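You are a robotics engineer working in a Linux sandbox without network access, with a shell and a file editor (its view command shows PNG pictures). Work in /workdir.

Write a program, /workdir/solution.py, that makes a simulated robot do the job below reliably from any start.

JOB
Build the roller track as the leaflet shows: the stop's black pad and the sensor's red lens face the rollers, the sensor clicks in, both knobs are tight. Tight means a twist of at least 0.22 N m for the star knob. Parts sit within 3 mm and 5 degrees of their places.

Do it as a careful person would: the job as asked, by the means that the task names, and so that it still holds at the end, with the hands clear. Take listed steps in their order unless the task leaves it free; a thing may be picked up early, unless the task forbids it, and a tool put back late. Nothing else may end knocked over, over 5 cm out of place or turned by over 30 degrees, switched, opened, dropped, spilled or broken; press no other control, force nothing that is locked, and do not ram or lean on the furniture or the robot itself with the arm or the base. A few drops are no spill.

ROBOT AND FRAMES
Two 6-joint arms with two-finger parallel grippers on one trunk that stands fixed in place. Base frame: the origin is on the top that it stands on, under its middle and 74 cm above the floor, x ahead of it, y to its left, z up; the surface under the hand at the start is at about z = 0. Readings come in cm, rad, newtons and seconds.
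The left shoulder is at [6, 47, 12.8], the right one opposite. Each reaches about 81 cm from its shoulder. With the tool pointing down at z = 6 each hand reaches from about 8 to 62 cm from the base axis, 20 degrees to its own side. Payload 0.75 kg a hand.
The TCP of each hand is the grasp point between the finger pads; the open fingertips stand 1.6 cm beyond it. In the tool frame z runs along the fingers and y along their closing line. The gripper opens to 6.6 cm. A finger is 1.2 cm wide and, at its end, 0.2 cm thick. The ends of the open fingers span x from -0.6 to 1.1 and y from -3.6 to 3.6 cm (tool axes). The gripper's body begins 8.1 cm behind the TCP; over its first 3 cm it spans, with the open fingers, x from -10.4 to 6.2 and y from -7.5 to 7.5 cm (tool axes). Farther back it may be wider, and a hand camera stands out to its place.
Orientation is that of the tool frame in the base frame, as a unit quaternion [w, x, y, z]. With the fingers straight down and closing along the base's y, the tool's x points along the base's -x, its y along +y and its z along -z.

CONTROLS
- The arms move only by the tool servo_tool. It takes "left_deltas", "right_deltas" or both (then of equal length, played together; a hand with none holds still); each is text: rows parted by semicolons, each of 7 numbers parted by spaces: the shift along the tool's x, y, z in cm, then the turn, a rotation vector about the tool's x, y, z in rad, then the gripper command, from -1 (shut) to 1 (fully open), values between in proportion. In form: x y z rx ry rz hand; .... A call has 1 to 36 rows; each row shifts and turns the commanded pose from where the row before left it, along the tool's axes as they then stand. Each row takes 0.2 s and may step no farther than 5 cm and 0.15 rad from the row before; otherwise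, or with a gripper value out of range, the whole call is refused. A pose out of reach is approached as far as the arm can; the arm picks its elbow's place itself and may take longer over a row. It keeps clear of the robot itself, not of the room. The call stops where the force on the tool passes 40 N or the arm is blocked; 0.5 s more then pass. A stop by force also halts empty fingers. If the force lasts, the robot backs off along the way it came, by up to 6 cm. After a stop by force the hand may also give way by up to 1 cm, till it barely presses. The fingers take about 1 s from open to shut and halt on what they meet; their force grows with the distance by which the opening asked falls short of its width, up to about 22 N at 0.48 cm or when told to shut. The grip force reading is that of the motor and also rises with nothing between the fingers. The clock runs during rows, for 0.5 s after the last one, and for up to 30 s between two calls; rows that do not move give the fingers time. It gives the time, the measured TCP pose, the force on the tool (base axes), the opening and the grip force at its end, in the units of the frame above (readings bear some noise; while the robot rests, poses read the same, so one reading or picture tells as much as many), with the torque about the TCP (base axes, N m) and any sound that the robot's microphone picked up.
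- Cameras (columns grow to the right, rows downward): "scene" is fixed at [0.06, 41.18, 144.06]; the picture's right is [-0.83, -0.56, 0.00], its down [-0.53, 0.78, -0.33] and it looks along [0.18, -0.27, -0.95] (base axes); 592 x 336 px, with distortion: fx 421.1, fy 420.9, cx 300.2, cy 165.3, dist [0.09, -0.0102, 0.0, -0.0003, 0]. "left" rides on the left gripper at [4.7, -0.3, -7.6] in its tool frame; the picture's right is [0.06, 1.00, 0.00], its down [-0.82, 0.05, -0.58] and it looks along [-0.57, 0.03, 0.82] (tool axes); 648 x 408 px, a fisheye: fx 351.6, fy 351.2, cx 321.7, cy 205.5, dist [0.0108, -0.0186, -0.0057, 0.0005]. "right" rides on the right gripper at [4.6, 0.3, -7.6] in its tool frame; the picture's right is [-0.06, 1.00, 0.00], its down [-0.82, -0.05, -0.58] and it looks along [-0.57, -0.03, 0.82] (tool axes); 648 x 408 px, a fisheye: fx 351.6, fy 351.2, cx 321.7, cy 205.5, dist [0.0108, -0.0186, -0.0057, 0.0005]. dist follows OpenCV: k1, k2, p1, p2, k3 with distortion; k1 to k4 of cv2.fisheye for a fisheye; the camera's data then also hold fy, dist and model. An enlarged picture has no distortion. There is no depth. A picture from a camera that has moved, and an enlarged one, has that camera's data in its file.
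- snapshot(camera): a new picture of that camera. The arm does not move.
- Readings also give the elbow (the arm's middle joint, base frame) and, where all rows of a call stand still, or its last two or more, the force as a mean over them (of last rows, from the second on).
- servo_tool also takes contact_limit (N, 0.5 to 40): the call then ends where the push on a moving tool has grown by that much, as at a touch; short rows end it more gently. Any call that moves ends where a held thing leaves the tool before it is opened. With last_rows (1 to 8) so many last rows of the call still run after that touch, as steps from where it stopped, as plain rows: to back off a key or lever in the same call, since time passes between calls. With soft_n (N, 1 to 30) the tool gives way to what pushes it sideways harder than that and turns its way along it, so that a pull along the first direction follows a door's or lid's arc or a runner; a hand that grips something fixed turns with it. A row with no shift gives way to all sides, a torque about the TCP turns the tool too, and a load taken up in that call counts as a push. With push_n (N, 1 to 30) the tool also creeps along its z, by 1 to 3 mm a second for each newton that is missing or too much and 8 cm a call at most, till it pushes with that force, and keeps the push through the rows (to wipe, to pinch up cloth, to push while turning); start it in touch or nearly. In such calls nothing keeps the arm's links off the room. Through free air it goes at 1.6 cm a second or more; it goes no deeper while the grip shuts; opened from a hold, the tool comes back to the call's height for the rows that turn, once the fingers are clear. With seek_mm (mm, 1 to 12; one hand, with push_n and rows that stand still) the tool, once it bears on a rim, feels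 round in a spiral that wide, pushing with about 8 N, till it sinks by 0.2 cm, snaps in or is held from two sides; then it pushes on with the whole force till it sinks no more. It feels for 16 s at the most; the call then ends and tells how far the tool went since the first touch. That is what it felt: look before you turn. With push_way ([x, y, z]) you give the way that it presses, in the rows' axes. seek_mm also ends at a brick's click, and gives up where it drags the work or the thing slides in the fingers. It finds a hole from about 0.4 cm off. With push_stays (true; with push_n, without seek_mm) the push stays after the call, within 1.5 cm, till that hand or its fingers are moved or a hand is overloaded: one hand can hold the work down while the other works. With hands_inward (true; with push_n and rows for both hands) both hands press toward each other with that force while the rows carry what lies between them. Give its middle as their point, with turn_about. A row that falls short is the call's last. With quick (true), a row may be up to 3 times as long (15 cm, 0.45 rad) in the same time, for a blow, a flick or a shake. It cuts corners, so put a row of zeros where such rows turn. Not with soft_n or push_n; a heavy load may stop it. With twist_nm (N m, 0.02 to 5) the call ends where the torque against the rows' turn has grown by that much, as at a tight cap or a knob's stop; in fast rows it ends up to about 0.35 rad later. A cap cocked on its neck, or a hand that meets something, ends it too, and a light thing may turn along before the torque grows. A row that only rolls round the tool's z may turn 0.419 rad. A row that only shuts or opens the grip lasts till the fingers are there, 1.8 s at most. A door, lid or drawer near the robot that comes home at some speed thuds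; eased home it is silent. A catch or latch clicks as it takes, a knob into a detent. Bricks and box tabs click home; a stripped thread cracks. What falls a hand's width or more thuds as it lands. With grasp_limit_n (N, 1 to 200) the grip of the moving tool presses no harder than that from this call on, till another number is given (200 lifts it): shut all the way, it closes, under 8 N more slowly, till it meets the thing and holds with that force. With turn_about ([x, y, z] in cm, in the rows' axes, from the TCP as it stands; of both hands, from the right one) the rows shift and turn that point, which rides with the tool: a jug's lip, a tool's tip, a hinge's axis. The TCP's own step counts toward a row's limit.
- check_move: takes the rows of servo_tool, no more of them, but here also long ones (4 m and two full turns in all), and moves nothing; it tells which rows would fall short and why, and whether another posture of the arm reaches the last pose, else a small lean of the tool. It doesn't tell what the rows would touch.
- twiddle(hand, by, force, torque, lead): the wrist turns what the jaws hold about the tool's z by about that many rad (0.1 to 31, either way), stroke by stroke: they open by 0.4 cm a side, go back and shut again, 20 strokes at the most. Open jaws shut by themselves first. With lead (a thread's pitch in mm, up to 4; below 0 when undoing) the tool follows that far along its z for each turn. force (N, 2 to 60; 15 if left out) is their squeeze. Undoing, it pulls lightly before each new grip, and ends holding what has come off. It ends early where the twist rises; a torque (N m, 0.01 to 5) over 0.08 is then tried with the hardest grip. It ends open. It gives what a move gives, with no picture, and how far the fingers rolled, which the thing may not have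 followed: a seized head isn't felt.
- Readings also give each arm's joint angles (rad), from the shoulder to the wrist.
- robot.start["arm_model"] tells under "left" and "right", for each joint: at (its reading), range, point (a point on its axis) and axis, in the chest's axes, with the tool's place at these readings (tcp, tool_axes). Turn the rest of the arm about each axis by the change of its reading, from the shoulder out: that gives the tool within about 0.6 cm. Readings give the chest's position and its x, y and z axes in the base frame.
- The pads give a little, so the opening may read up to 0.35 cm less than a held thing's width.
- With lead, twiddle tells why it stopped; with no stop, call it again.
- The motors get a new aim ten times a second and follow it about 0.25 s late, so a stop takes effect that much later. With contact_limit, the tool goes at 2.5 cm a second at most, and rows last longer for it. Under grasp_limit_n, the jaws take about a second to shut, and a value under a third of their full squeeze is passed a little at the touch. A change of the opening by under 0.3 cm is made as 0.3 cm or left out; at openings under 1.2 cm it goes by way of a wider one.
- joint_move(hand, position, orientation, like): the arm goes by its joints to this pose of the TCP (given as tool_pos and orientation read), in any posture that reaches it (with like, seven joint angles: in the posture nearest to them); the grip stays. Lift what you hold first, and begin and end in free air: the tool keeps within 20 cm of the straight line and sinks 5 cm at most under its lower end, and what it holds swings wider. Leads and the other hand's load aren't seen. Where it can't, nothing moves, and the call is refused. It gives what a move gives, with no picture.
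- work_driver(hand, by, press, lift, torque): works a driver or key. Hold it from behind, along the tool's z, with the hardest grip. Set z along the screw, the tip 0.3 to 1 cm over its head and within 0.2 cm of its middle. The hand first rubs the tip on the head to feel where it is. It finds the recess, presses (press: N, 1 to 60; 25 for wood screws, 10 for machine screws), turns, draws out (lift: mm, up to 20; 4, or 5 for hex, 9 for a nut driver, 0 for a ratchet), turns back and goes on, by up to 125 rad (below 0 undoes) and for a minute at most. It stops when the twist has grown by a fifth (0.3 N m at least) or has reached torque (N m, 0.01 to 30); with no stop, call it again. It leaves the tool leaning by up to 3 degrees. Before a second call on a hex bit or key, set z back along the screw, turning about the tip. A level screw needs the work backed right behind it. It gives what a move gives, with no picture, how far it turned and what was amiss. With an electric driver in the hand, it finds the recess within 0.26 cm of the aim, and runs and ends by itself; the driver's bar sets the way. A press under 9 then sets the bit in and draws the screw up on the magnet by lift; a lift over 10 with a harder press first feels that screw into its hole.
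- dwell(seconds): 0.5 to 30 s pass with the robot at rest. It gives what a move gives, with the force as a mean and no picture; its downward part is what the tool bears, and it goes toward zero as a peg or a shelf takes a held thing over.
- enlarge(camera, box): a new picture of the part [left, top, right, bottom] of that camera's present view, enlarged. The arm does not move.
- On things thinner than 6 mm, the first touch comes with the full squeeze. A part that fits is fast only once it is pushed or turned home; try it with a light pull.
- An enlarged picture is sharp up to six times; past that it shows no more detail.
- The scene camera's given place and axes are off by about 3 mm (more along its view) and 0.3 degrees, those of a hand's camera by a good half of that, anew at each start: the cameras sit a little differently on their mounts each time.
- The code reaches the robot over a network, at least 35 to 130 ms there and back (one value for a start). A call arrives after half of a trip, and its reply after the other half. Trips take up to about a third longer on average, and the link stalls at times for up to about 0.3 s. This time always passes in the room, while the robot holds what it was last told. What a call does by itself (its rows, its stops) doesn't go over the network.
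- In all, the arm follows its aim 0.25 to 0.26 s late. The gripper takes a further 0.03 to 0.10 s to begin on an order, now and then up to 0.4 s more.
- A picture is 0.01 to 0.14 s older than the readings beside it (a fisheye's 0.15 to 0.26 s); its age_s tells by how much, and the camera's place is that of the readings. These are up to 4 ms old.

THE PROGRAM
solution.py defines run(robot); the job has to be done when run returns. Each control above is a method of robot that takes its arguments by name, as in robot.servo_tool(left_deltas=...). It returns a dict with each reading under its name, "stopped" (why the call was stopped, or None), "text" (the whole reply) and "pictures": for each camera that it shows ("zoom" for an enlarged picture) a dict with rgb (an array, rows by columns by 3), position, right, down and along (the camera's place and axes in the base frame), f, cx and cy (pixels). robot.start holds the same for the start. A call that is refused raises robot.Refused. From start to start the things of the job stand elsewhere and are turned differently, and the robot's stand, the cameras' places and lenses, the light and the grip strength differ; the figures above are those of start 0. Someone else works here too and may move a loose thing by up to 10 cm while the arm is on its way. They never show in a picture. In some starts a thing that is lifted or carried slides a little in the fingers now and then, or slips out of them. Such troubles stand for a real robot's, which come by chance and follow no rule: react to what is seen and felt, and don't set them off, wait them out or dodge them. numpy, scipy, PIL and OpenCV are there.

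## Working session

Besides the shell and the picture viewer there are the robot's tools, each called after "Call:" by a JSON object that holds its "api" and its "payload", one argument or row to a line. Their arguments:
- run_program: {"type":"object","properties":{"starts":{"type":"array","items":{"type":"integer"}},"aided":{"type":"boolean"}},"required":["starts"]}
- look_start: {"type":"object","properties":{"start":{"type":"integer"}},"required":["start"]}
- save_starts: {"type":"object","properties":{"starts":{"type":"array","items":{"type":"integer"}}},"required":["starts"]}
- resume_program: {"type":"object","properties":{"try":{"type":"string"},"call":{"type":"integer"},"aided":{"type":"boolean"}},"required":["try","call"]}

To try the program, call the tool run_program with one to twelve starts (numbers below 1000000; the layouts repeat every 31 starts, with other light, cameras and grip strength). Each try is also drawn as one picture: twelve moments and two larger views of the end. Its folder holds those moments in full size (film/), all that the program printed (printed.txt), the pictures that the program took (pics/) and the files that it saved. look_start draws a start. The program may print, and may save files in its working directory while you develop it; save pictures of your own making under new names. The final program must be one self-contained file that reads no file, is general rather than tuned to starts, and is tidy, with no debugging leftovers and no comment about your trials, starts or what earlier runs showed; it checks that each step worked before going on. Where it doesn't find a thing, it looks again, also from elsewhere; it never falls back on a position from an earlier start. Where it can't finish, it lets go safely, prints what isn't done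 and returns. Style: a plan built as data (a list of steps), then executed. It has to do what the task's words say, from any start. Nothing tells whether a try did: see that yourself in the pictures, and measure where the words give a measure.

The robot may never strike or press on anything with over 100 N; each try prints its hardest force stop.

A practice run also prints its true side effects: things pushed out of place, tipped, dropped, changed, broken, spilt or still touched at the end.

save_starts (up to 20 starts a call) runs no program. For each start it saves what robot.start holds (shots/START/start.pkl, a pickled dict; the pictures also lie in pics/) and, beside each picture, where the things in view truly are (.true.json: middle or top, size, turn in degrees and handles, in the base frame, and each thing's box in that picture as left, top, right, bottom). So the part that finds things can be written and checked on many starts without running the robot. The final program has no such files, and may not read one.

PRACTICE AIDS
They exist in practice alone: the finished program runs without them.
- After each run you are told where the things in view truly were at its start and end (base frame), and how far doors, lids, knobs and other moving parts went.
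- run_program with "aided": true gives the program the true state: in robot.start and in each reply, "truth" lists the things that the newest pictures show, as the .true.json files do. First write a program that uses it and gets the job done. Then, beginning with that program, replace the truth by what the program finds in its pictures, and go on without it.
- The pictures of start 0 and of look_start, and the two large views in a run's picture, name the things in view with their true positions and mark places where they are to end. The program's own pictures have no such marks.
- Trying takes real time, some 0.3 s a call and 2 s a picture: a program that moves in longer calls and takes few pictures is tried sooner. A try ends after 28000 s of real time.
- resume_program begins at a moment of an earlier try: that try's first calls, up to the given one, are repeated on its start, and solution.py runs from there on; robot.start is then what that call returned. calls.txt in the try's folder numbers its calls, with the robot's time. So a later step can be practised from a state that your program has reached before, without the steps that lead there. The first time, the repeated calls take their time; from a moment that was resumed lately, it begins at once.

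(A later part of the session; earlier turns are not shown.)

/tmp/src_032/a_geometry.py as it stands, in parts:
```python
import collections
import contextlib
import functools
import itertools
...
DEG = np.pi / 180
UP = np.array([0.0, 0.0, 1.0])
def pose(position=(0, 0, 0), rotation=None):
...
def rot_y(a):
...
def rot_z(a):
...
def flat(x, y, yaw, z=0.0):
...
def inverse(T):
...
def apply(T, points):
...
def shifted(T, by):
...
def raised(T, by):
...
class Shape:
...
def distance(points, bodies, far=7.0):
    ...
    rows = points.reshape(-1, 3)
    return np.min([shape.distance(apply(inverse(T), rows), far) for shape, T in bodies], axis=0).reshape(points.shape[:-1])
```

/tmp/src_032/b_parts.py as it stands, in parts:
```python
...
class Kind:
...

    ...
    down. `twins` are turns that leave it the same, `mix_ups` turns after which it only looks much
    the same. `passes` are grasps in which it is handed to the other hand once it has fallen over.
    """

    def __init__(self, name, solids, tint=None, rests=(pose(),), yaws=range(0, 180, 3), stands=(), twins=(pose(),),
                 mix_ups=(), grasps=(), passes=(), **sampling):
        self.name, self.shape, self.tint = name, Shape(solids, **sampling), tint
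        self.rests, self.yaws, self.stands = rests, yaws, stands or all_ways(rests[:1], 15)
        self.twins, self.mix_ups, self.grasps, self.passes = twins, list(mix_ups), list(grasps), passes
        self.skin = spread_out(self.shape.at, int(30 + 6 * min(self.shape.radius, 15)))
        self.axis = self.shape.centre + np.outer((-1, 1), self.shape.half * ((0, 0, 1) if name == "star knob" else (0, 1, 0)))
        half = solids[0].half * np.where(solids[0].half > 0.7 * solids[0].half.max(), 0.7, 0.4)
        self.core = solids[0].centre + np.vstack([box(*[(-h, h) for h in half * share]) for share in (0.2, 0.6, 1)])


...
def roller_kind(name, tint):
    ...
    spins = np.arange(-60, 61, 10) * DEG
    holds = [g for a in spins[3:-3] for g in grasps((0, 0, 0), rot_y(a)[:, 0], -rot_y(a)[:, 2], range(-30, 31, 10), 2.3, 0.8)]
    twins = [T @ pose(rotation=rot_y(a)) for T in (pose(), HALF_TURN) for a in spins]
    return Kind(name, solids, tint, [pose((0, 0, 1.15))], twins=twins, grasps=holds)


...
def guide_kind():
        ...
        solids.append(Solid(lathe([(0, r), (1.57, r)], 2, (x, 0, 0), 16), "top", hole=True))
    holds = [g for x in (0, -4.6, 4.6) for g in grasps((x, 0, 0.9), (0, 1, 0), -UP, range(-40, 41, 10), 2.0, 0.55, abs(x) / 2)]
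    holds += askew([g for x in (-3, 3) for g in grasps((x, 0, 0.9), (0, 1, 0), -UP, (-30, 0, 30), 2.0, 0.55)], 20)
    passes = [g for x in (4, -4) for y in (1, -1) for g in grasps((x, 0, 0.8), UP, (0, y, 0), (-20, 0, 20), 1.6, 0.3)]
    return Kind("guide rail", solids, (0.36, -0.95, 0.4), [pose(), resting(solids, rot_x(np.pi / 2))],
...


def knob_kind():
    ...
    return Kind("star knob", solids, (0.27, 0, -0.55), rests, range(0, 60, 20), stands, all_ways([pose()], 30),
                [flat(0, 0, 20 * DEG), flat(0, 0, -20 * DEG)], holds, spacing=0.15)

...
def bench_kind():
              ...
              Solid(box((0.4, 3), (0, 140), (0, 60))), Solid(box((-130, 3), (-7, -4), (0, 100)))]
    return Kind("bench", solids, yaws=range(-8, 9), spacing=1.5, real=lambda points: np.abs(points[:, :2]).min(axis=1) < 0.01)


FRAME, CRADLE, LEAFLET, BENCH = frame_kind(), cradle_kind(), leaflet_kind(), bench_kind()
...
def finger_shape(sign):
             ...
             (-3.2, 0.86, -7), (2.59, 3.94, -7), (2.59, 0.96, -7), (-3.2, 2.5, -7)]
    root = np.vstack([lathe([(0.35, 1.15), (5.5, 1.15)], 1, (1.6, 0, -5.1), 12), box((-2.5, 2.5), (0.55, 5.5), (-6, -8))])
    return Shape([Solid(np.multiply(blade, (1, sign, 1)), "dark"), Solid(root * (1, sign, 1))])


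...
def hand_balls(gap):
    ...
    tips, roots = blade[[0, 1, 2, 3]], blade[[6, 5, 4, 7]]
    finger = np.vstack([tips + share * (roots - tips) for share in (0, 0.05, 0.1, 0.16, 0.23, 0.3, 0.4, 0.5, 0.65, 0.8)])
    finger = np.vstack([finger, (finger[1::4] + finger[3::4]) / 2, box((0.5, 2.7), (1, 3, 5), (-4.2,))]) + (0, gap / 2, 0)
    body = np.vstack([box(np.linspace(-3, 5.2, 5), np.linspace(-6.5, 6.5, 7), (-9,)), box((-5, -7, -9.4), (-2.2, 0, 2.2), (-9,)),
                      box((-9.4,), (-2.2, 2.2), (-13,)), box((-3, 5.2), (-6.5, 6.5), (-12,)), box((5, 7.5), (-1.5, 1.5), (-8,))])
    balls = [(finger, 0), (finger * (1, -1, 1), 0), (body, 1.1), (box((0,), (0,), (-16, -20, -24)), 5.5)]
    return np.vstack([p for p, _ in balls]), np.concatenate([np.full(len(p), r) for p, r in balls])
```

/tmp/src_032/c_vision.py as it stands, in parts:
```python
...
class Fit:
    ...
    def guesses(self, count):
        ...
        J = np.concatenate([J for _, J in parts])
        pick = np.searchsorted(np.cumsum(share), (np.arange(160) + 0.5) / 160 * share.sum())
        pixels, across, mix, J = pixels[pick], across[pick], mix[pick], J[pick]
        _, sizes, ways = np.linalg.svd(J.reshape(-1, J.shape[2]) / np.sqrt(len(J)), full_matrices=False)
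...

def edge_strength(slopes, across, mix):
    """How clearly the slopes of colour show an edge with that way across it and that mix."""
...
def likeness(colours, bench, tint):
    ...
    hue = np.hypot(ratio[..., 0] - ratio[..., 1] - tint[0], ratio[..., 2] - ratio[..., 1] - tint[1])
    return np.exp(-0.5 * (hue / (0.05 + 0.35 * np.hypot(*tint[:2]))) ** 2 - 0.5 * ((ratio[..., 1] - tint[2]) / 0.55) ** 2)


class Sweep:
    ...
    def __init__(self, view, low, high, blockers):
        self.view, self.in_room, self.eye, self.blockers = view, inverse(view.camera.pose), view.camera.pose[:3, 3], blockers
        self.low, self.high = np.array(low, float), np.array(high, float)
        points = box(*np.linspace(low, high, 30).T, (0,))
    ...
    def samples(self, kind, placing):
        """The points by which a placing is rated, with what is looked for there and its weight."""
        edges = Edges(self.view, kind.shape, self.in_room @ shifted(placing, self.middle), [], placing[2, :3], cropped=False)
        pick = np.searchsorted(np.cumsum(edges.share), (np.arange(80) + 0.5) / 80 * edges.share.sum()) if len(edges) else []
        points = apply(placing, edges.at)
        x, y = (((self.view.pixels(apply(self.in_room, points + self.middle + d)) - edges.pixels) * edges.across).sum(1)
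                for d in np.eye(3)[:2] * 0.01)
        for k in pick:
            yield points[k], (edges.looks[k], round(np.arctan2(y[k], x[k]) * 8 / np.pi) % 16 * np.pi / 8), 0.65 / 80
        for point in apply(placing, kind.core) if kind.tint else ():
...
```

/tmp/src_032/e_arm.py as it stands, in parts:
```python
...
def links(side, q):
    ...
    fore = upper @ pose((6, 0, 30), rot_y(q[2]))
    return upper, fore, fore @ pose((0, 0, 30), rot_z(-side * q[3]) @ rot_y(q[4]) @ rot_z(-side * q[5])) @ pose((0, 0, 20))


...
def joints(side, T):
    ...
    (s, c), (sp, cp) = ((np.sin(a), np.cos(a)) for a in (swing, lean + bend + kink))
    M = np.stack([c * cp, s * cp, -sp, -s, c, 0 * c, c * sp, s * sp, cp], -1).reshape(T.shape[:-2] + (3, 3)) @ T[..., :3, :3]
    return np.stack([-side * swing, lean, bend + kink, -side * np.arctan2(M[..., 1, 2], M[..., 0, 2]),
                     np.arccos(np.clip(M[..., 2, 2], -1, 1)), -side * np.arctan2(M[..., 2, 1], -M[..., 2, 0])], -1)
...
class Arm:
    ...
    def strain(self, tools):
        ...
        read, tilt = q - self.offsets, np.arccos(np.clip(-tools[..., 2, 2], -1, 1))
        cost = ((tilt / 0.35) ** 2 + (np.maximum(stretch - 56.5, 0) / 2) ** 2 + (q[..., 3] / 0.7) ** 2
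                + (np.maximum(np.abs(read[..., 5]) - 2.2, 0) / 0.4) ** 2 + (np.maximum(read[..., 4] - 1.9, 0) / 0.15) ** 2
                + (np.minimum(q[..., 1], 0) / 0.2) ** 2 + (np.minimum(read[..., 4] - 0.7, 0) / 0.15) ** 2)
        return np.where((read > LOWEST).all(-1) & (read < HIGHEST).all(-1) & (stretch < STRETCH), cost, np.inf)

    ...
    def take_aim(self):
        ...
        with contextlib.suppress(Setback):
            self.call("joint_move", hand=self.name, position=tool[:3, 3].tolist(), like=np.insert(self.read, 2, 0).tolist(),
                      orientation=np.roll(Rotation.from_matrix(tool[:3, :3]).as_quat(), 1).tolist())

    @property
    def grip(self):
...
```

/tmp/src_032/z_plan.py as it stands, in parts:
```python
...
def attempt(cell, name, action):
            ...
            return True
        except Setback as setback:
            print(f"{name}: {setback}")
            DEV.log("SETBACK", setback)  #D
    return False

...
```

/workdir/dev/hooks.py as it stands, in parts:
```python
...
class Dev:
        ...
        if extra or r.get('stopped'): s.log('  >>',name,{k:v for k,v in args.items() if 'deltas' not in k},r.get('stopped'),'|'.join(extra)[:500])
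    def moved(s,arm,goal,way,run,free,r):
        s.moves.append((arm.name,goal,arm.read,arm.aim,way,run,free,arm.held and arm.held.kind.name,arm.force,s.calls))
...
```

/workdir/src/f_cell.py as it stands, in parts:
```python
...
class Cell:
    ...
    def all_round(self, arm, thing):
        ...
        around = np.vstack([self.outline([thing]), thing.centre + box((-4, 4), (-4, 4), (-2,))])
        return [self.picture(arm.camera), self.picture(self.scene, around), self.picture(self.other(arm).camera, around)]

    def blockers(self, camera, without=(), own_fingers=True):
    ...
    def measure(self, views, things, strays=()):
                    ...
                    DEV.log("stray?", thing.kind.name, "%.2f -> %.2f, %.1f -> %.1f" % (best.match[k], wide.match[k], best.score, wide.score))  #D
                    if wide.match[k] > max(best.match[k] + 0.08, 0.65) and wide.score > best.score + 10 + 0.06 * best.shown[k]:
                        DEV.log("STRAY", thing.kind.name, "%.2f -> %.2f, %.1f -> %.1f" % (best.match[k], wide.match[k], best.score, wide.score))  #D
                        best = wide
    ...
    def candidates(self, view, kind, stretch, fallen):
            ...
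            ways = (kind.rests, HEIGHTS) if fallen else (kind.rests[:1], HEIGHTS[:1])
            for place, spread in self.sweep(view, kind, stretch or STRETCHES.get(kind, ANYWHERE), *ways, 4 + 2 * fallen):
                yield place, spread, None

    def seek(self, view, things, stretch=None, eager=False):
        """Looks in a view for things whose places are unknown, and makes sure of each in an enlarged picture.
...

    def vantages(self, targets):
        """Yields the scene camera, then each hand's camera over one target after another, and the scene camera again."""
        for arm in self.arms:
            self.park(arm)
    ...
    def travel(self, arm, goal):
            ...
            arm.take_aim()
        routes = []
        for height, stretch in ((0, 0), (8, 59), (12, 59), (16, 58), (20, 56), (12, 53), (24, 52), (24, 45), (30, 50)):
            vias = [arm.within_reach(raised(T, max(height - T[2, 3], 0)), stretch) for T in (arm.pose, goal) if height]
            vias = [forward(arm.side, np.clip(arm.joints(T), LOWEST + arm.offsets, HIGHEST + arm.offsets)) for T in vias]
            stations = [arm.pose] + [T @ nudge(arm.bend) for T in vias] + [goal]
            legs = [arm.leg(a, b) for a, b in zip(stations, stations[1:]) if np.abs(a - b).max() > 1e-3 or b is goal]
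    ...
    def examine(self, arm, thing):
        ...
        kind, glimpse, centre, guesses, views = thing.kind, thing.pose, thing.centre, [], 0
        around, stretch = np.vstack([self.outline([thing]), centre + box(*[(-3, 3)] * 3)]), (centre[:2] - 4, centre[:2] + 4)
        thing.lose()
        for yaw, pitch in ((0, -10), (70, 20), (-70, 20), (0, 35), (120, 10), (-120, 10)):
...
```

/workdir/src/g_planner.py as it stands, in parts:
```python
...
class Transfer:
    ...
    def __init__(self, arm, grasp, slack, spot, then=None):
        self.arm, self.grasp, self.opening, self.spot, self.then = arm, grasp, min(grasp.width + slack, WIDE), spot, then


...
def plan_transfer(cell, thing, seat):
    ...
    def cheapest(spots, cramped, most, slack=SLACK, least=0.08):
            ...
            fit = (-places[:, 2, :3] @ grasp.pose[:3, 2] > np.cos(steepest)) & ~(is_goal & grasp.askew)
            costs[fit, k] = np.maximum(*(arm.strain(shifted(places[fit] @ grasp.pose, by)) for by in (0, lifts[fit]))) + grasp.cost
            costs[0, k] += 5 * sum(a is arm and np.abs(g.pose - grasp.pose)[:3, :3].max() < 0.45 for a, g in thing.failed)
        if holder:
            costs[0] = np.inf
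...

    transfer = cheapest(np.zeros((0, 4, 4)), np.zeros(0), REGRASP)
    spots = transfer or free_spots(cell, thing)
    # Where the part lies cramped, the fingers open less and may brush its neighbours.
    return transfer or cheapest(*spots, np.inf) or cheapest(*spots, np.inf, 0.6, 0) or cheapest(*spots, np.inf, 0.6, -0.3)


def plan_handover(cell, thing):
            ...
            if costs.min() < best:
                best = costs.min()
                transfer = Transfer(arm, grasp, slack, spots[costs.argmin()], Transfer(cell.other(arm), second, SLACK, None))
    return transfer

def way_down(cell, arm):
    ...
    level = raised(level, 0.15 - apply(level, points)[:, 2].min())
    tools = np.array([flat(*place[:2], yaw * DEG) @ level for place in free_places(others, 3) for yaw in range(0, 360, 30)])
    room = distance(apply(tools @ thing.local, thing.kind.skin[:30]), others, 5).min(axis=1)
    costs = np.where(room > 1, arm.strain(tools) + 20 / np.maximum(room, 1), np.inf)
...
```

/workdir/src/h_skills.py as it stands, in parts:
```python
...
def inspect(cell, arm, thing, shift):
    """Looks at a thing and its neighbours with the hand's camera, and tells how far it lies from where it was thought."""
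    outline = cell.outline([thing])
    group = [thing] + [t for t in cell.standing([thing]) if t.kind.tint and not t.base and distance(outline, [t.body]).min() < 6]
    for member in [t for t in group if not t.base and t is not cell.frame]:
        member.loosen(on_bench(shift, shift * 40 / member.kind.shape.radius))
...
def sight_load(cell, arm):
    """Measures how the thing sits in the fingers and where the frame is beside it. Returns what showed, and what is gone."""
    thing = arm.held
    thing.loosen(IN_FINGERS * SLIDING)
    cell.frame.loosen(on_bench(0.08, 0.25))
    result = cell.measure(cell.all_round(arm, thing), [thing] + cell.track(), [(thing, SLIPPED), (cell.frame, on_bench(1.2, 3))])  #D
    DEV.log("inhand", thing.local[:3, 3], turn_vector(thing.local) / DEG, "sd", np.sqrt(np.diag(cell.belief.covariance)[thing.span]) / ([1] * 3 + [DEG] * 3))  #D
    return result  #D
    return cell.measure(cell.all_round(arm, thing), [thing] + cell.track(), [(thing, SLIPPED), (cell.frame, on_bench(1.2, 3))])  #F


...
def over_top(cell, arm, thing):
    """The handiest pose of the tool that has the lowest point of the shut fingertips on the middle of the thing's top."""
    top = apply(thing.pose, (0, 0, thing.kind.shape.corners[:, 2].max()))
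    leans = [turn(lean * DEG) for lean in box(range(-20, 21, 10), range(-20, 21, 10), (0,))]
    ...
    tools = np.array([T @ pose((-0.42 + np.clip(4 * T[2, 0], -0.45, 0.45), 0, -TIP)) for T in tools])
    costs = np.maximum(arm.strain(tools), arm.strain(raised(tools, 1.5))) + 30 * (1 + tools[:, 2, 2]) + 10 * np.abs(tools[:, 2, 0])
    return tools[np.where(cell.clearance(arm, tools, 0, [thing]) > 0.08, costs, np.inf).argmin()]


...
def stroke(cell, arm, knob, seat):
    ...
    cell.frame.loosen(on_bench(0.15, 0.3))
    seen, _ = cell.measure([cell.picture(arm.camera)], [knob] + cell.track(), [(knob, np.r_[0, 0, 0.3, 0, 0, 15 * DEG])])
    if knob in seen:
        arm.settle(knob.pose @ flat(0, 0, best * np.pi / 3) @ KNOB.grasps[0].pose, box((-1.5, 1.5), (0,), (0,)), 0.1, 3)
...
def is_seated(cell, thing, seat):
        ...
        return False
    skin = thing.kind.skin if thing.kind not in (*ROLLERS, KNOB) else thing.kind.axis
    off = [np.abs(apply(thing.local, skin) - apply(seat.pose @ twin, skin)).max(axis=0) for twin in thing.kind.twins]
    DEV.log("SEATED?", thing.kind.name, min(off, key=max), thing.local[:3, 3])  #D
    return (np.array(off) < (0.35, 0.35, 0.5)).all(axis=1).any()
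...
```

```bash
cd /workdir && python3 - <<'E'
import sys; sys.path.insert(0,'dev')
from sub import sub
sub('src/a_geometry.py',
'''import collections
import contextlib
''','''"""Builds the roller track of the leaflet with a two-armed robot.

The job is the list PLAN at the end of this file; run() carries it out step by step.

Things are found by matching the edges of their known shapes to the pictures. One filter keeps
the poses of all things together with the errors of the arms and cameras, so each look also
makes the hands more exact. For each part a planner picks the hand, the grasp and, if need be,
a place to take it anew. Each part is looked at before it is gripped, over its seat and after it
is let go. A check that fails raises a Setback; the step is then tried again from what is seen.
"""

import collections
import contextlib
''',
'''    return np.min([shape.distance(apply(inverse(T), rows), far) for shape, T in bodies], axis=0).reshape(points.shape[:-1])
''','''    from_each = [shape.distance(apply(inverse(T), rows), far) for shape, T in bodies]
    return np.min(from_each, axis=0).reshape(points.shape[:-1])
''')
sub('src/b_parts.py',
'''    the same. `passes` are grasps in which it is handed to the other hand once it has fallen over.
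    """

    def __init__(self, name, solids, tint=None, rests=(pose(),), yaws=range(0, 180, 3), stands=(), twins=(pose(),),
                 mix_ups=(), grasps=(), passes=(), **sampling):
''','''    the same. `passes` are grasps in which it is handed to the other hand once it has fallen over.
    A thing that may lie turned any way about an axis has that as `spin`.

    Its `skin` is a few points on its edges, its `core` a few well inside it, and its `marks` are
    the points that tell whether it lies in its place.
    """

    def __init__(self, name, solids, tint=None, rests=(pose(),), yaws=range(0, 180, 3), stands=(), twins=(pose(),),
                 mix_ups=(), grasps=(), passes=(), spin=None, **sampling):
''',
'''        self.axis = self.shape.centre + np.outer((-1, 1), self.shape.half * ((0, 0, 1) if name == "star knob" else (0, 1, 0)))
''','''        self.marks = self.shape.centre + np.outer((-1, 1), self.shape.half * spin) if spin else self.skin
''',
'''    holds = [g for a in spins[3:-3] for g in grasps((0, 0, 0), rot_y(a)[:, 0], -rot_y(a)[:, 2], range(-30, 31, 10), 2.3, 0.8)]
''','''    holds = [g for R in map(rot_y, spins[3:-3])
             for g in grasps((0, 0, 0), R[:, 0], -R[:, 2], range(-30, 31, 10), 2.3, 0.8)]
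''',
'''twins=twins, grasps=holds)''','''twins=twins, grasps=holds, spin=(0, 1, 0))''',
'''    holds = [g for x in (0, -4.6, 4.6) for g in grasps((x, 0, 0.9), (0, 1, 0), -UP, range(-40, 41, 10), 2.0, 0.55, abs(x) / 2)]
''','''    holds = [g for x in (0, -4.6, 4.6)
             for g in grasps((x, 0, 0.9), (0, 1, 0), -UP, range(-40, 41, 10), 2.0, 0.55, abs(x) / 2)]
''',
'''holds, spacing=0.15)''','''holds, spin=(0, 0, 1), spacing=0.15)''',
'''    return Kind("bench", solids, yaws=range(-8, 9), spacing=1.5, real=lambda points: np.abs(points[:, :2]).min(axis=1) < 0.01)
''','''    return Kind("bench", solids, yaws=range(-8, 9), spacing=1.5,
                real=lambda points: np.abs(points[:, :2]).min(axis=1) < 0.01)
''',
'''    root = np.vstack([lathe([(0.35, 1.15), (5.5, 1.15)], 1, (1.6, 0, -5.1), 12), box((-2.5, 2.5), (0.55, 5.5), (-6, -8))])
''','''    root = np.vstack([lathe([(0.35, 1.15), (5.5, 1.15)], 1, (1.6, 0, -5.1), 12),
                      box((-2.5, 2.5), (0.55, 5.5), (-6, -8))])
''',
'''    finger = np.vstack([tips + share * (roots - tips) for share in (0, 0.05, 0.1, 0.16, 0.23, 0.3, 0.4, 0.5, 0.65, 0.8)])
    finger = np.vstack([finger, (finger[1::4] + finger[3::4]) / 2, box((0.5, 2.7), (1, 3, 5), (-4.2,))]) + (0, gap / 2, 0)
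    body = np.vstack([box(np.linspace(-3, 5.2, 5), np.linspace(-6.5, 6.5, 7), (-9,)), box((-5, -7, -9.4), (-2.2, 0, 2.2), (-9,)),
                      box((-9.4,), (-2.2, 2.2), (-13,)), box((-3, 5.2), (-6.5, 6.5), (-12,)), box((5, 7.5), (-1.5, 1.5), (-8,))])
''','''    shares = (0, 0.05, 0.1, 0.16, 0.23, 0.3, 0.4, 0.5, 0.65, 0.8)
    rims = np.vstack([tips + share * (roots - tips) for share in shares])
    finger = np.vstack([rims, (rims[1::4] + rims[3::4]) / 2, box((0.5, 2.7), (1, 3, 5), (-4.2,))]) + (0, gap / 2, 0)
    body = np.vstack([box(np.linspace(-3, 5.2, 5), np.linspace(-6.5, 6.5, 7), (-9,)),
                      box((-5, -7, -9.4), (-2.2, 0, 2.2), (-9,)), box((-9.4,), (-2.2, 2.2), (-13,)),
                      box((-3, 5.2), (-6.5, 6.5), (-12,)), box((5, 7.5), (-1.5, 1.5), (-8,))])
''')
sub('src/c_vision.py',
'''    return np.exp(-0.5 * (hue / (0.05 + 0.35 * np.hypot(*tint[:2]))) ** 2 - 0.5 * ((ratio[..., 1] - tint[2]) / 0.55) ** 2)
''','''    shade = ratio[..., 1] - tint[2]
    return np.exp(-0.5 * (hue / (0.05 + 0.35 * np.hypot(*tint[:2]))) ** 2 - 0.5 * (shade / 0.55) ** 2)
''',
'''        self.view, self.in_room, self.eye, self.blockers = view, inverse(view.camera.pose), view.camera.pose[:3, 3], blockers
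''','''        self.view, self.blockers = view, blockers
        self.in_room, self.eye = inverse(view.camera.pose), view.camera.pose[:3, 3]
''',
'''        edges = Edges(self.view, kind.shape, self.in_room @ shifted(placing, self.middle), [], placing[2, :3], cropped=False)
        pick = np.searchsorted(np.cumsum(edges.share), (np.arange(80) + 0.5) / 80 * edges.share.sum()) if len(edges) else []
''','''        in_camera = self.in_room @ shifted(placing, self.middle)
        edges = Edges(self.view, kind.shape, in_camera, [], placing[2, :3], cropped=False)
''',
'''        for k in pick:
''','''        for k in evenly(edges.share, 80) if len(edges) else ():
''',
'''        pick = np.searchsorted(np.cumsum(share), (np.arange(160) + 0.5) / 160 * share.sum())
''','''        pick = evenly(share, 160)
''',
'''def edge_strength(''','''def evenly(shares, count):
    """So many indices, each about as often as its share has it."""
    return np.searchsorted(np.cumsum(shares), (np.arange(count) + 0.5) / count * shares.sum())


def edge_strength(''')
sub('src/e_arm.py',
'''    return upper, fore, fore @ pose((0, 0, 30), rot_z(-side * q[3]) @ rot_y(q[4]) @ rot_z(-side * q[5])) @ pose((0, 0, 20))
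''','''    hand = fore @ pose((0, 0, 30), rot_z(-side * q[3]) @ rot_y(q[4]) @ rot_z(-side * q[5]))
    return upper, fore, hand @ pose((0, 0, 20))
''',
'''    M = np.stack([c * cp, s * cp, -sp, -s, c, 0 * c, c * sp, s * sp, cp], -1).reshape(T.shape[:-2] + (3, 3)) @ T[..., :3, :3]
''','''    to_forearm = np.stack([c * cp, s * cp, -sp, -s, c, 0 * c, c * sp, s * sp, cp], -1).reshape(T.shape[:-2] + (3, 3))
    M = to_forearm @ T[..., :3, :3]
''',
'''        cost = ((tilt / 0.35) ** 2 + (np.maximum(stretch - 56.5, 0) / 2) ** 2 + (q[..., 3] / 0.7) ** 2
                + (np.maximum(np.abs(read[..., 5]) - 2.2, 0) / 0.4) ** 2 + (np.maximum(read[..., 4] - 1.9, 0) / 0.15) ** 2
                + (np.minimum(q[..., 1], 0) / 0.2) ** 2 + (np.minimum(read[..., 4] - 0.7, 0) / 0.15) ** 2)
''','''        excesses = [tilt / 0.35, (stretch - 56.5) / 2, -q[..., 1] / 0.2, np.abs(q[..., 3]) / 0.7,
                    (read[..., 4] - 1.9) / 0.15, (0.7 - read[..., 4]) / 0.15, (np.abs(read[..., 5]) - 2.2) / 0.4]
        cost = (np.maximum(excesses, 0) ** 2).sum(axis=0)
''',
'''            self.call("joint_move", hand=self.name, position=tool[:3, 3].tolist(), like=np.insert(self.read, 2, 0).tolist(),
                      orientation=np.roll(Rotation.from_matrix(tool[:3, :3]).as_quat(), 1).tolist())
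''','''            self.call("joint_move", hand=self.name, position=tool[:3, 3].tolist(),
                      orientation=np.roll(Rotation.from_matrix(tool[:3, :3]).as_quat(), 1).tolist(),
                      like=np.insert(self.read, 2, 0).tolist())
''')
sub('src/f_cell.py',
'''        return [self.picture(arm.camera), self.picture(self.scene, around), self.picture(self.other(arm).camera, around)]
''','''        return [self.picture(arm.camera)] + [self.picture(far, around) for far in (self.scene, self.other(arm).camera)]
''',
'''                    if wide.match[k] > max(best.match[k] + 0.08, 0.65) and wide.score > best.score + 10 + 0.06 * best.shown[k]:
''','''                    if (wide.match[k] > max(best.match[k] + 0.08, 0.65)
                            and wide.score > best.score + 10 + 0.06 * best.shown[k]):
''',
'''            for place, spread in self.sweep(view, kind, stretch or STRETCHES.get(kind, ANYWHERE), *ways, 4 + 2 * fallen):
''','''            stretch = stretch or STRETCHES.get(kind, ANYWHERE)
            for place, spread in self.sweep(view, kind, stretch, *ways, 4 + 2 * fallen):
''',
'''        """Yields the scene camera, then each hand's camera over one target after another, and the scene camera again."""
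''','''        """Yields the scene camera, then in turns a hand's camera over a target and the scene camera again."""
''',
'''            vias = [forward(arm.side, np.clip(arm.joints(T), LOWEST + arm.offsets, HIGHEST + arm.offsets)) for T in vias]
''','''            vias = [forward(arm.side, np.clip(arm.joints(T), *(np.array([LOWEST, HIGHEST]) + arm.offsets))) for T in vias]
''',
'''        around, stretch = np.vstack([self.outline([thing]), centre + box(*[(-3, 3)] * 3)]), (centre[:2] - 4, centre[:2] + 4)
''','''        around = np.vstack([self.outline([thing]), centre + box(*[(-3, 3)] * 3)])
        stretch = centre[:2] - 4, centre[:2] + 4
''')
sub('src/f_cell.py',
'''            vias = [forward(arm.side, np.clip(arm.joints(T), *(np.array([LOWEST, HIGHEST]) + arm.offsets))) for T in vias]
''','''            vias = [forward(arm.side, np.clip(arm.joints(T) - arm.offsets, LOWEST, HIGHEST) + arm.offsets) for T in vias]
''')
s=open('src/f_cell.py').read()
a=s.index('    def seek(self'); b=s.index('    def vantages')
s=s[:a]+'''    def is_free(self, thing, margin):
        """Whether a thing's middle lies outside everything else, but for the margin."""
        return distance(apply(thing.pose, thing.kind.core), self.obstacles([thing])).min() > -margin

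    def is_likely(self, view, thing, eager):
        """Whether there is room for a thing where it is supposed to be, and enough of it would show in the view."""
        fellows = [thing.base] + [t for t in self.things if t.base is thing.base] if thing.base else [thing]
        shown = self.in_sight(view, self.outline(fellows[:1]), fellows).mean()
        return (self.is_free(thing, 0.5 * eager) and shown >= 0.55 - 0.2 * eager
                and (thing.kind not in ROLLERS or self.roller_sort(view, thing) is thing.kind))

    def confirm(self, view, thing, bench, eager):
        """Fits a thing to a view, and learns from that if its edges and its colour are there. Tells whether they are."""
        fit, solid = self.sort_out(view, thing), thing.kind.tint
        if fit.match[0] < 0.72 - 0.1 * eager or fit.shown[0] < 12 or solid and not self.tinted(fit, thing.kind, bench):
            DEV.fitted(self, view.camera, [thing], fit, "no")  #D
            return False
        return thing in self.measure([view], [thing])[0] and (eager or not solid or self.is_free(thing, 0.2))

    def seek(self, view, things, stretch=None, eager=False):
        """Looks in a view for things whose places are unknown, and makes sure of each in an enlarged picture.

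        An eager look asks for less, and allows for parts that have fallen.
        """
        zoom, bench = None, self.bench_colour(view)
        for kind in dict.fromkeys(t.kind for t in things if not t.found):
            wanted = [t for t in things if t.kind is kind and not t.found]
            for place, spread, base in self.candidates(view, kind, stretch, eager and bool(kind.grasps)):
                thing = wanted[0]
                thing.put(place, spread, base)
                likely, outline = not kind.tint or self.is_likely(view, thing, eager), self.outline([base or thing])
                if likely and kind.tint and not (zoom and zoom.shows(outline, 12).all()):
                    zoom = self.picture(view.camera, outline)
                if likely and self.confirm(zoom if kind.tint else view, thing, bench, eager):
                    wanted.remove(thing)
                else:
                    thing.lose()
                if not wanted:
                    break

'''+s[b:]
open('src/f_cell.py','w').write(s)
sub('src/g_planner.py',
'''        self.arm, self.grasp, self.opening, self.spot, self.then = arm, grasp, min(grasp.width + slack, WIDE), spot, then
''','''        self.arm, self.grasp, self.spot, self.then = arm, grasp, spot, then
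        self.opening = min(grasp.width + slack, WIDE)
''',
'''            costs[fit, k] = np.maximum(*(arm.strain(shifted(places[fit] @ grasp.pose, by)) for by in (0, lifts[fit]))) + grasp.cost
            costs[0, k] += 5 * sum(a is arm and np.abs(g.pose - grasp.pose)[:3, :3].max() < 0.45 for a, g in thing.failed)
''','''            tools, tried = places[fit] @ grasp.pose, [g for a, g in thing.failed if a is arm]
            costs[fit, k] = np.maximum(arm.strain(tools), arm.strain(shifted(tools, lifts[fit]))) + grasp.cost
            costs[0, k] += 5 * sum(np.abs(g.pose - grasp.pose)[:3, :3].max() < 0.45 for g in tried)
''',
'''    transfer = cheapest(np.zeros((0, 4, 4)), np.zeros(0), REGRASP)
    spots = transfer or free_spots(cell, thing)
    # Where the part lies cramped, the fingers open less and may brush its neighbours.
    return transfer or cheapest(*spots, np.inf) or cheapest(*spots, np.inf, 0.6, 0) or cheapest(*spots, np.inf, 0.6, -0.3)
''','''    direct = cheapest(np.zeros((0, 4, 4)), np.zeros(0), REGRASP)
    if direct:
        return direct
    # Where the part lies cramped, the fingers open less and may brush its neighbours.
    spots = free_spots(cell, thing)
    return cheapest(*spots, np.inf) or cheapest(*spots, np.inf, 0.6, 0) or cheapest(*spots, np.inf, 0.6, -0.3)
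''',
'''                best = costs.min()
                transfer = Transfer(arm, grasp, slack, spots[costs.argmin()], Transfer(cell.other(arm), second, SLACK, None))
''','''                best, then = costs.min(), Transfer(cell.other(arm), second, SLACK, None)
                transfer = Transfer(arm, grasp, slack, spots[costs.argmin()], then)
''',
'''    tools = np.array([flat(*place[:2], yaw * DEG) @ level for place in free_places(others, 3) for yaw in range(0, 360, 30)])
''','''    tools = np.concatenate([shifted(all_ways([level], 30), place) for place in free_places(others, 3)])
''')
sub('src/h_skills.py',
'''    """Looks at a thing and its neighbours with the hand's camera, and tells how far it lies from where it was thought."""
''','''    """Looks at a thing and its neighbours from the hand, and tells how far it lies from where it was thought."""
''',
'''    group = [thing] + [t for t in cell.standing([thing]) if t.kind.tint and not t.base and distance(outline, [t.body]).min() < 6]
''','''    loose = [t for t in cell.standing([thing]) if t.kind.tint and not t.base]
    group = [thing] + [t for t in loose if distance(outline, [t.body]).min() < 6]
''',
'''    """Measures how the thing sits in the fingers and where the frame is beside it. Returns what showed, and what is gone."""
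''','''    """Measures how the thing sits in the fingers and where the frame is. Returns what showed, and what is gone."""
''',
'''    result = cell.measure(cell.all_round(arm, thing), [thing] + cell.track(), [(thing, SLIPPED), (cell.frame, on_bench(1.2, 3))])  #D
''','''    strays = [(thing, SLIPPED), (cell.frame, on_bench(1.2, 3))]
    result = cell.measure(cell.all_round(arm, thing), [thing] + cell.track(), strays)  #D
''',
'''    return cell.measure(cell.all_round(arm, thing), [thing] + cell.track(), [(thing, SLIPPED), (cell.frame, on_bench(1.2, 3))])  #F
''','''    return cell.measure(cell.all_round(arm, thing), [thing] + cell.track(), strays)  #F
''',
'''    """The handiest pose of the tool that has the lowest point of the shut fingertips on the middle of the thing's top."""
''','''    """The handiest pose of the tool that has the lowest point of the shut fingers on the middle of the thing's top."""
''',
'''    costs = np.maximum(arm.strain(tools), arm.strain(raised(tools, 1.5))) + 30 * (1 + tools[:, 2, 2]) + 10 * np.abs(tools[:, 2, 0])
''','''    costs = np.maximum(arm.strain(tools), arm.strain(raised(tools, 1.5)))
    costs += 30 * (1 + tools[:, 2, 2]) + 10 * np.abs(tools[:, 2, 0])
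''',
'''    seen, _ = cell.measure([cell.picture(arm.camera)], [knob] + cell.track(), [(knob, np.r_[0, 0, 0.3, 0, 0, 15 * DEG])])
''','''    strays = [(knob, np.r_[0, 0, 0.3, 0, 0, 15 * DEG])]
    seen, _ = cell.measure([cell.picture(arm.camera)], [knob] + cell.track(), strays)
''',
'''    skin = thing.kind.skin if thing.kind not in (*ROLLERS, KNOB) else thing.kind.axis
    off = [np.abs(apply(thing.local, skin) - apply(seat.pose @ twin, skin)).max(axis=0) for twin in thing.kind.twins]
''','''    marks = thing.kind.marks
    off = [np.abs(apply(thing.local, marks) - apply(seat.pose @ twin, marks)).max(axis=0) for twin in thing.kind.twins]
''')
E
for f in src/*.py; do awk -v f=$(basename $f) 'length>120 && !/#D$/ {print f":"FNR": "length" "$0}' $f; done; grep -n "\.axis\b" src/*.py dev/*.py | head
```

```text
f_cell.py:201: 121         """Fits a thing to a view, and learns from that if its edges and its colour are there. Tells whether they are."""
f_cell.py:272: 121             vias = [forward(arm.side, np.clip(arm.joints(T) - arm.offsets, LOWEST, HIGHEST) + arm.offsets) for T in vias]
```

```bash
cd /workdir && python3 - <<'E'
import sys; sys.path.insert(0,'dev')
from sub import sub
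sub('src/f_cell.py',
'''"""Fits a thing to a view, and learns from that if its edges and its colour are there. Tells whether they are."""''',
'''"""Tells whether a view has a thing's edges and colour about where it is supposed to be, and learns from it."""''',
'''            vias = [forward(arm.side, np.clip(arm.joints(T) - arm.offsets, LOWEST, HIGHEST) + arm.offsets) for T in vias]
''','''            vias = [forward(arm.side, np.clip(arm.joints(T), *limits)) for T in vias]
''',
'''        routes = []
        for height, stretch''','''        routes, limits = [], (LOWEST + arm.offsets, HIGHEST + arm.offsets)
        for height, stretch''')
sub('src/z_plan.py',
'''        except Setback as setback:
            print(f"{name}: {setback}")
            DEV.log("SETBACK", setback)  #D
''','''        except Exception as trouble:        # whatever it is, the hands must not be left holding something
            print(f"{name}: {trouble if isinstance(trouble, Setback) else repr(trouble)}")
            DEV.setback(trouble)  #D
''')
sub('dev/hooks.py','''    def moved(s,''','''    def setback(s,e):
        import traceback
        s.log('SETBACK',e)
        if not isinstance(e,s.G['Setback']):
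            s.log('CRASH',traceback.format_exc())
            if s.opt.get('mock'): raise e
    def moved(s,''')
E
for f in src/*.py; do awk -v f=$(basename $f) 'length>120 && !/#D$/ {print f":"FNR": "length" "$0}' $f; done; export OMP_NUM_THREADS=1; timeout 300 python3 dev/mock.py 2 9 | cut -c1-200; python3 dev/build.py slip=0.004
```

```text
2 630s 313 calls cpu 13  L0+0 L0+0 R0+0 R0+0 R0+0 L0+0 R0+0 R0+0/R5+6/R0+0 R1+2 L0+0 L1+0 L0+0  set()
9 609s 298 calls cpu 8  L0+0 L0+0 R0+1 R0+0 R0+0 L0+0 R1+0 R5+6/R0+0 L3+3 L0+0 L0+0 L0+0  set()
2274 lines
```

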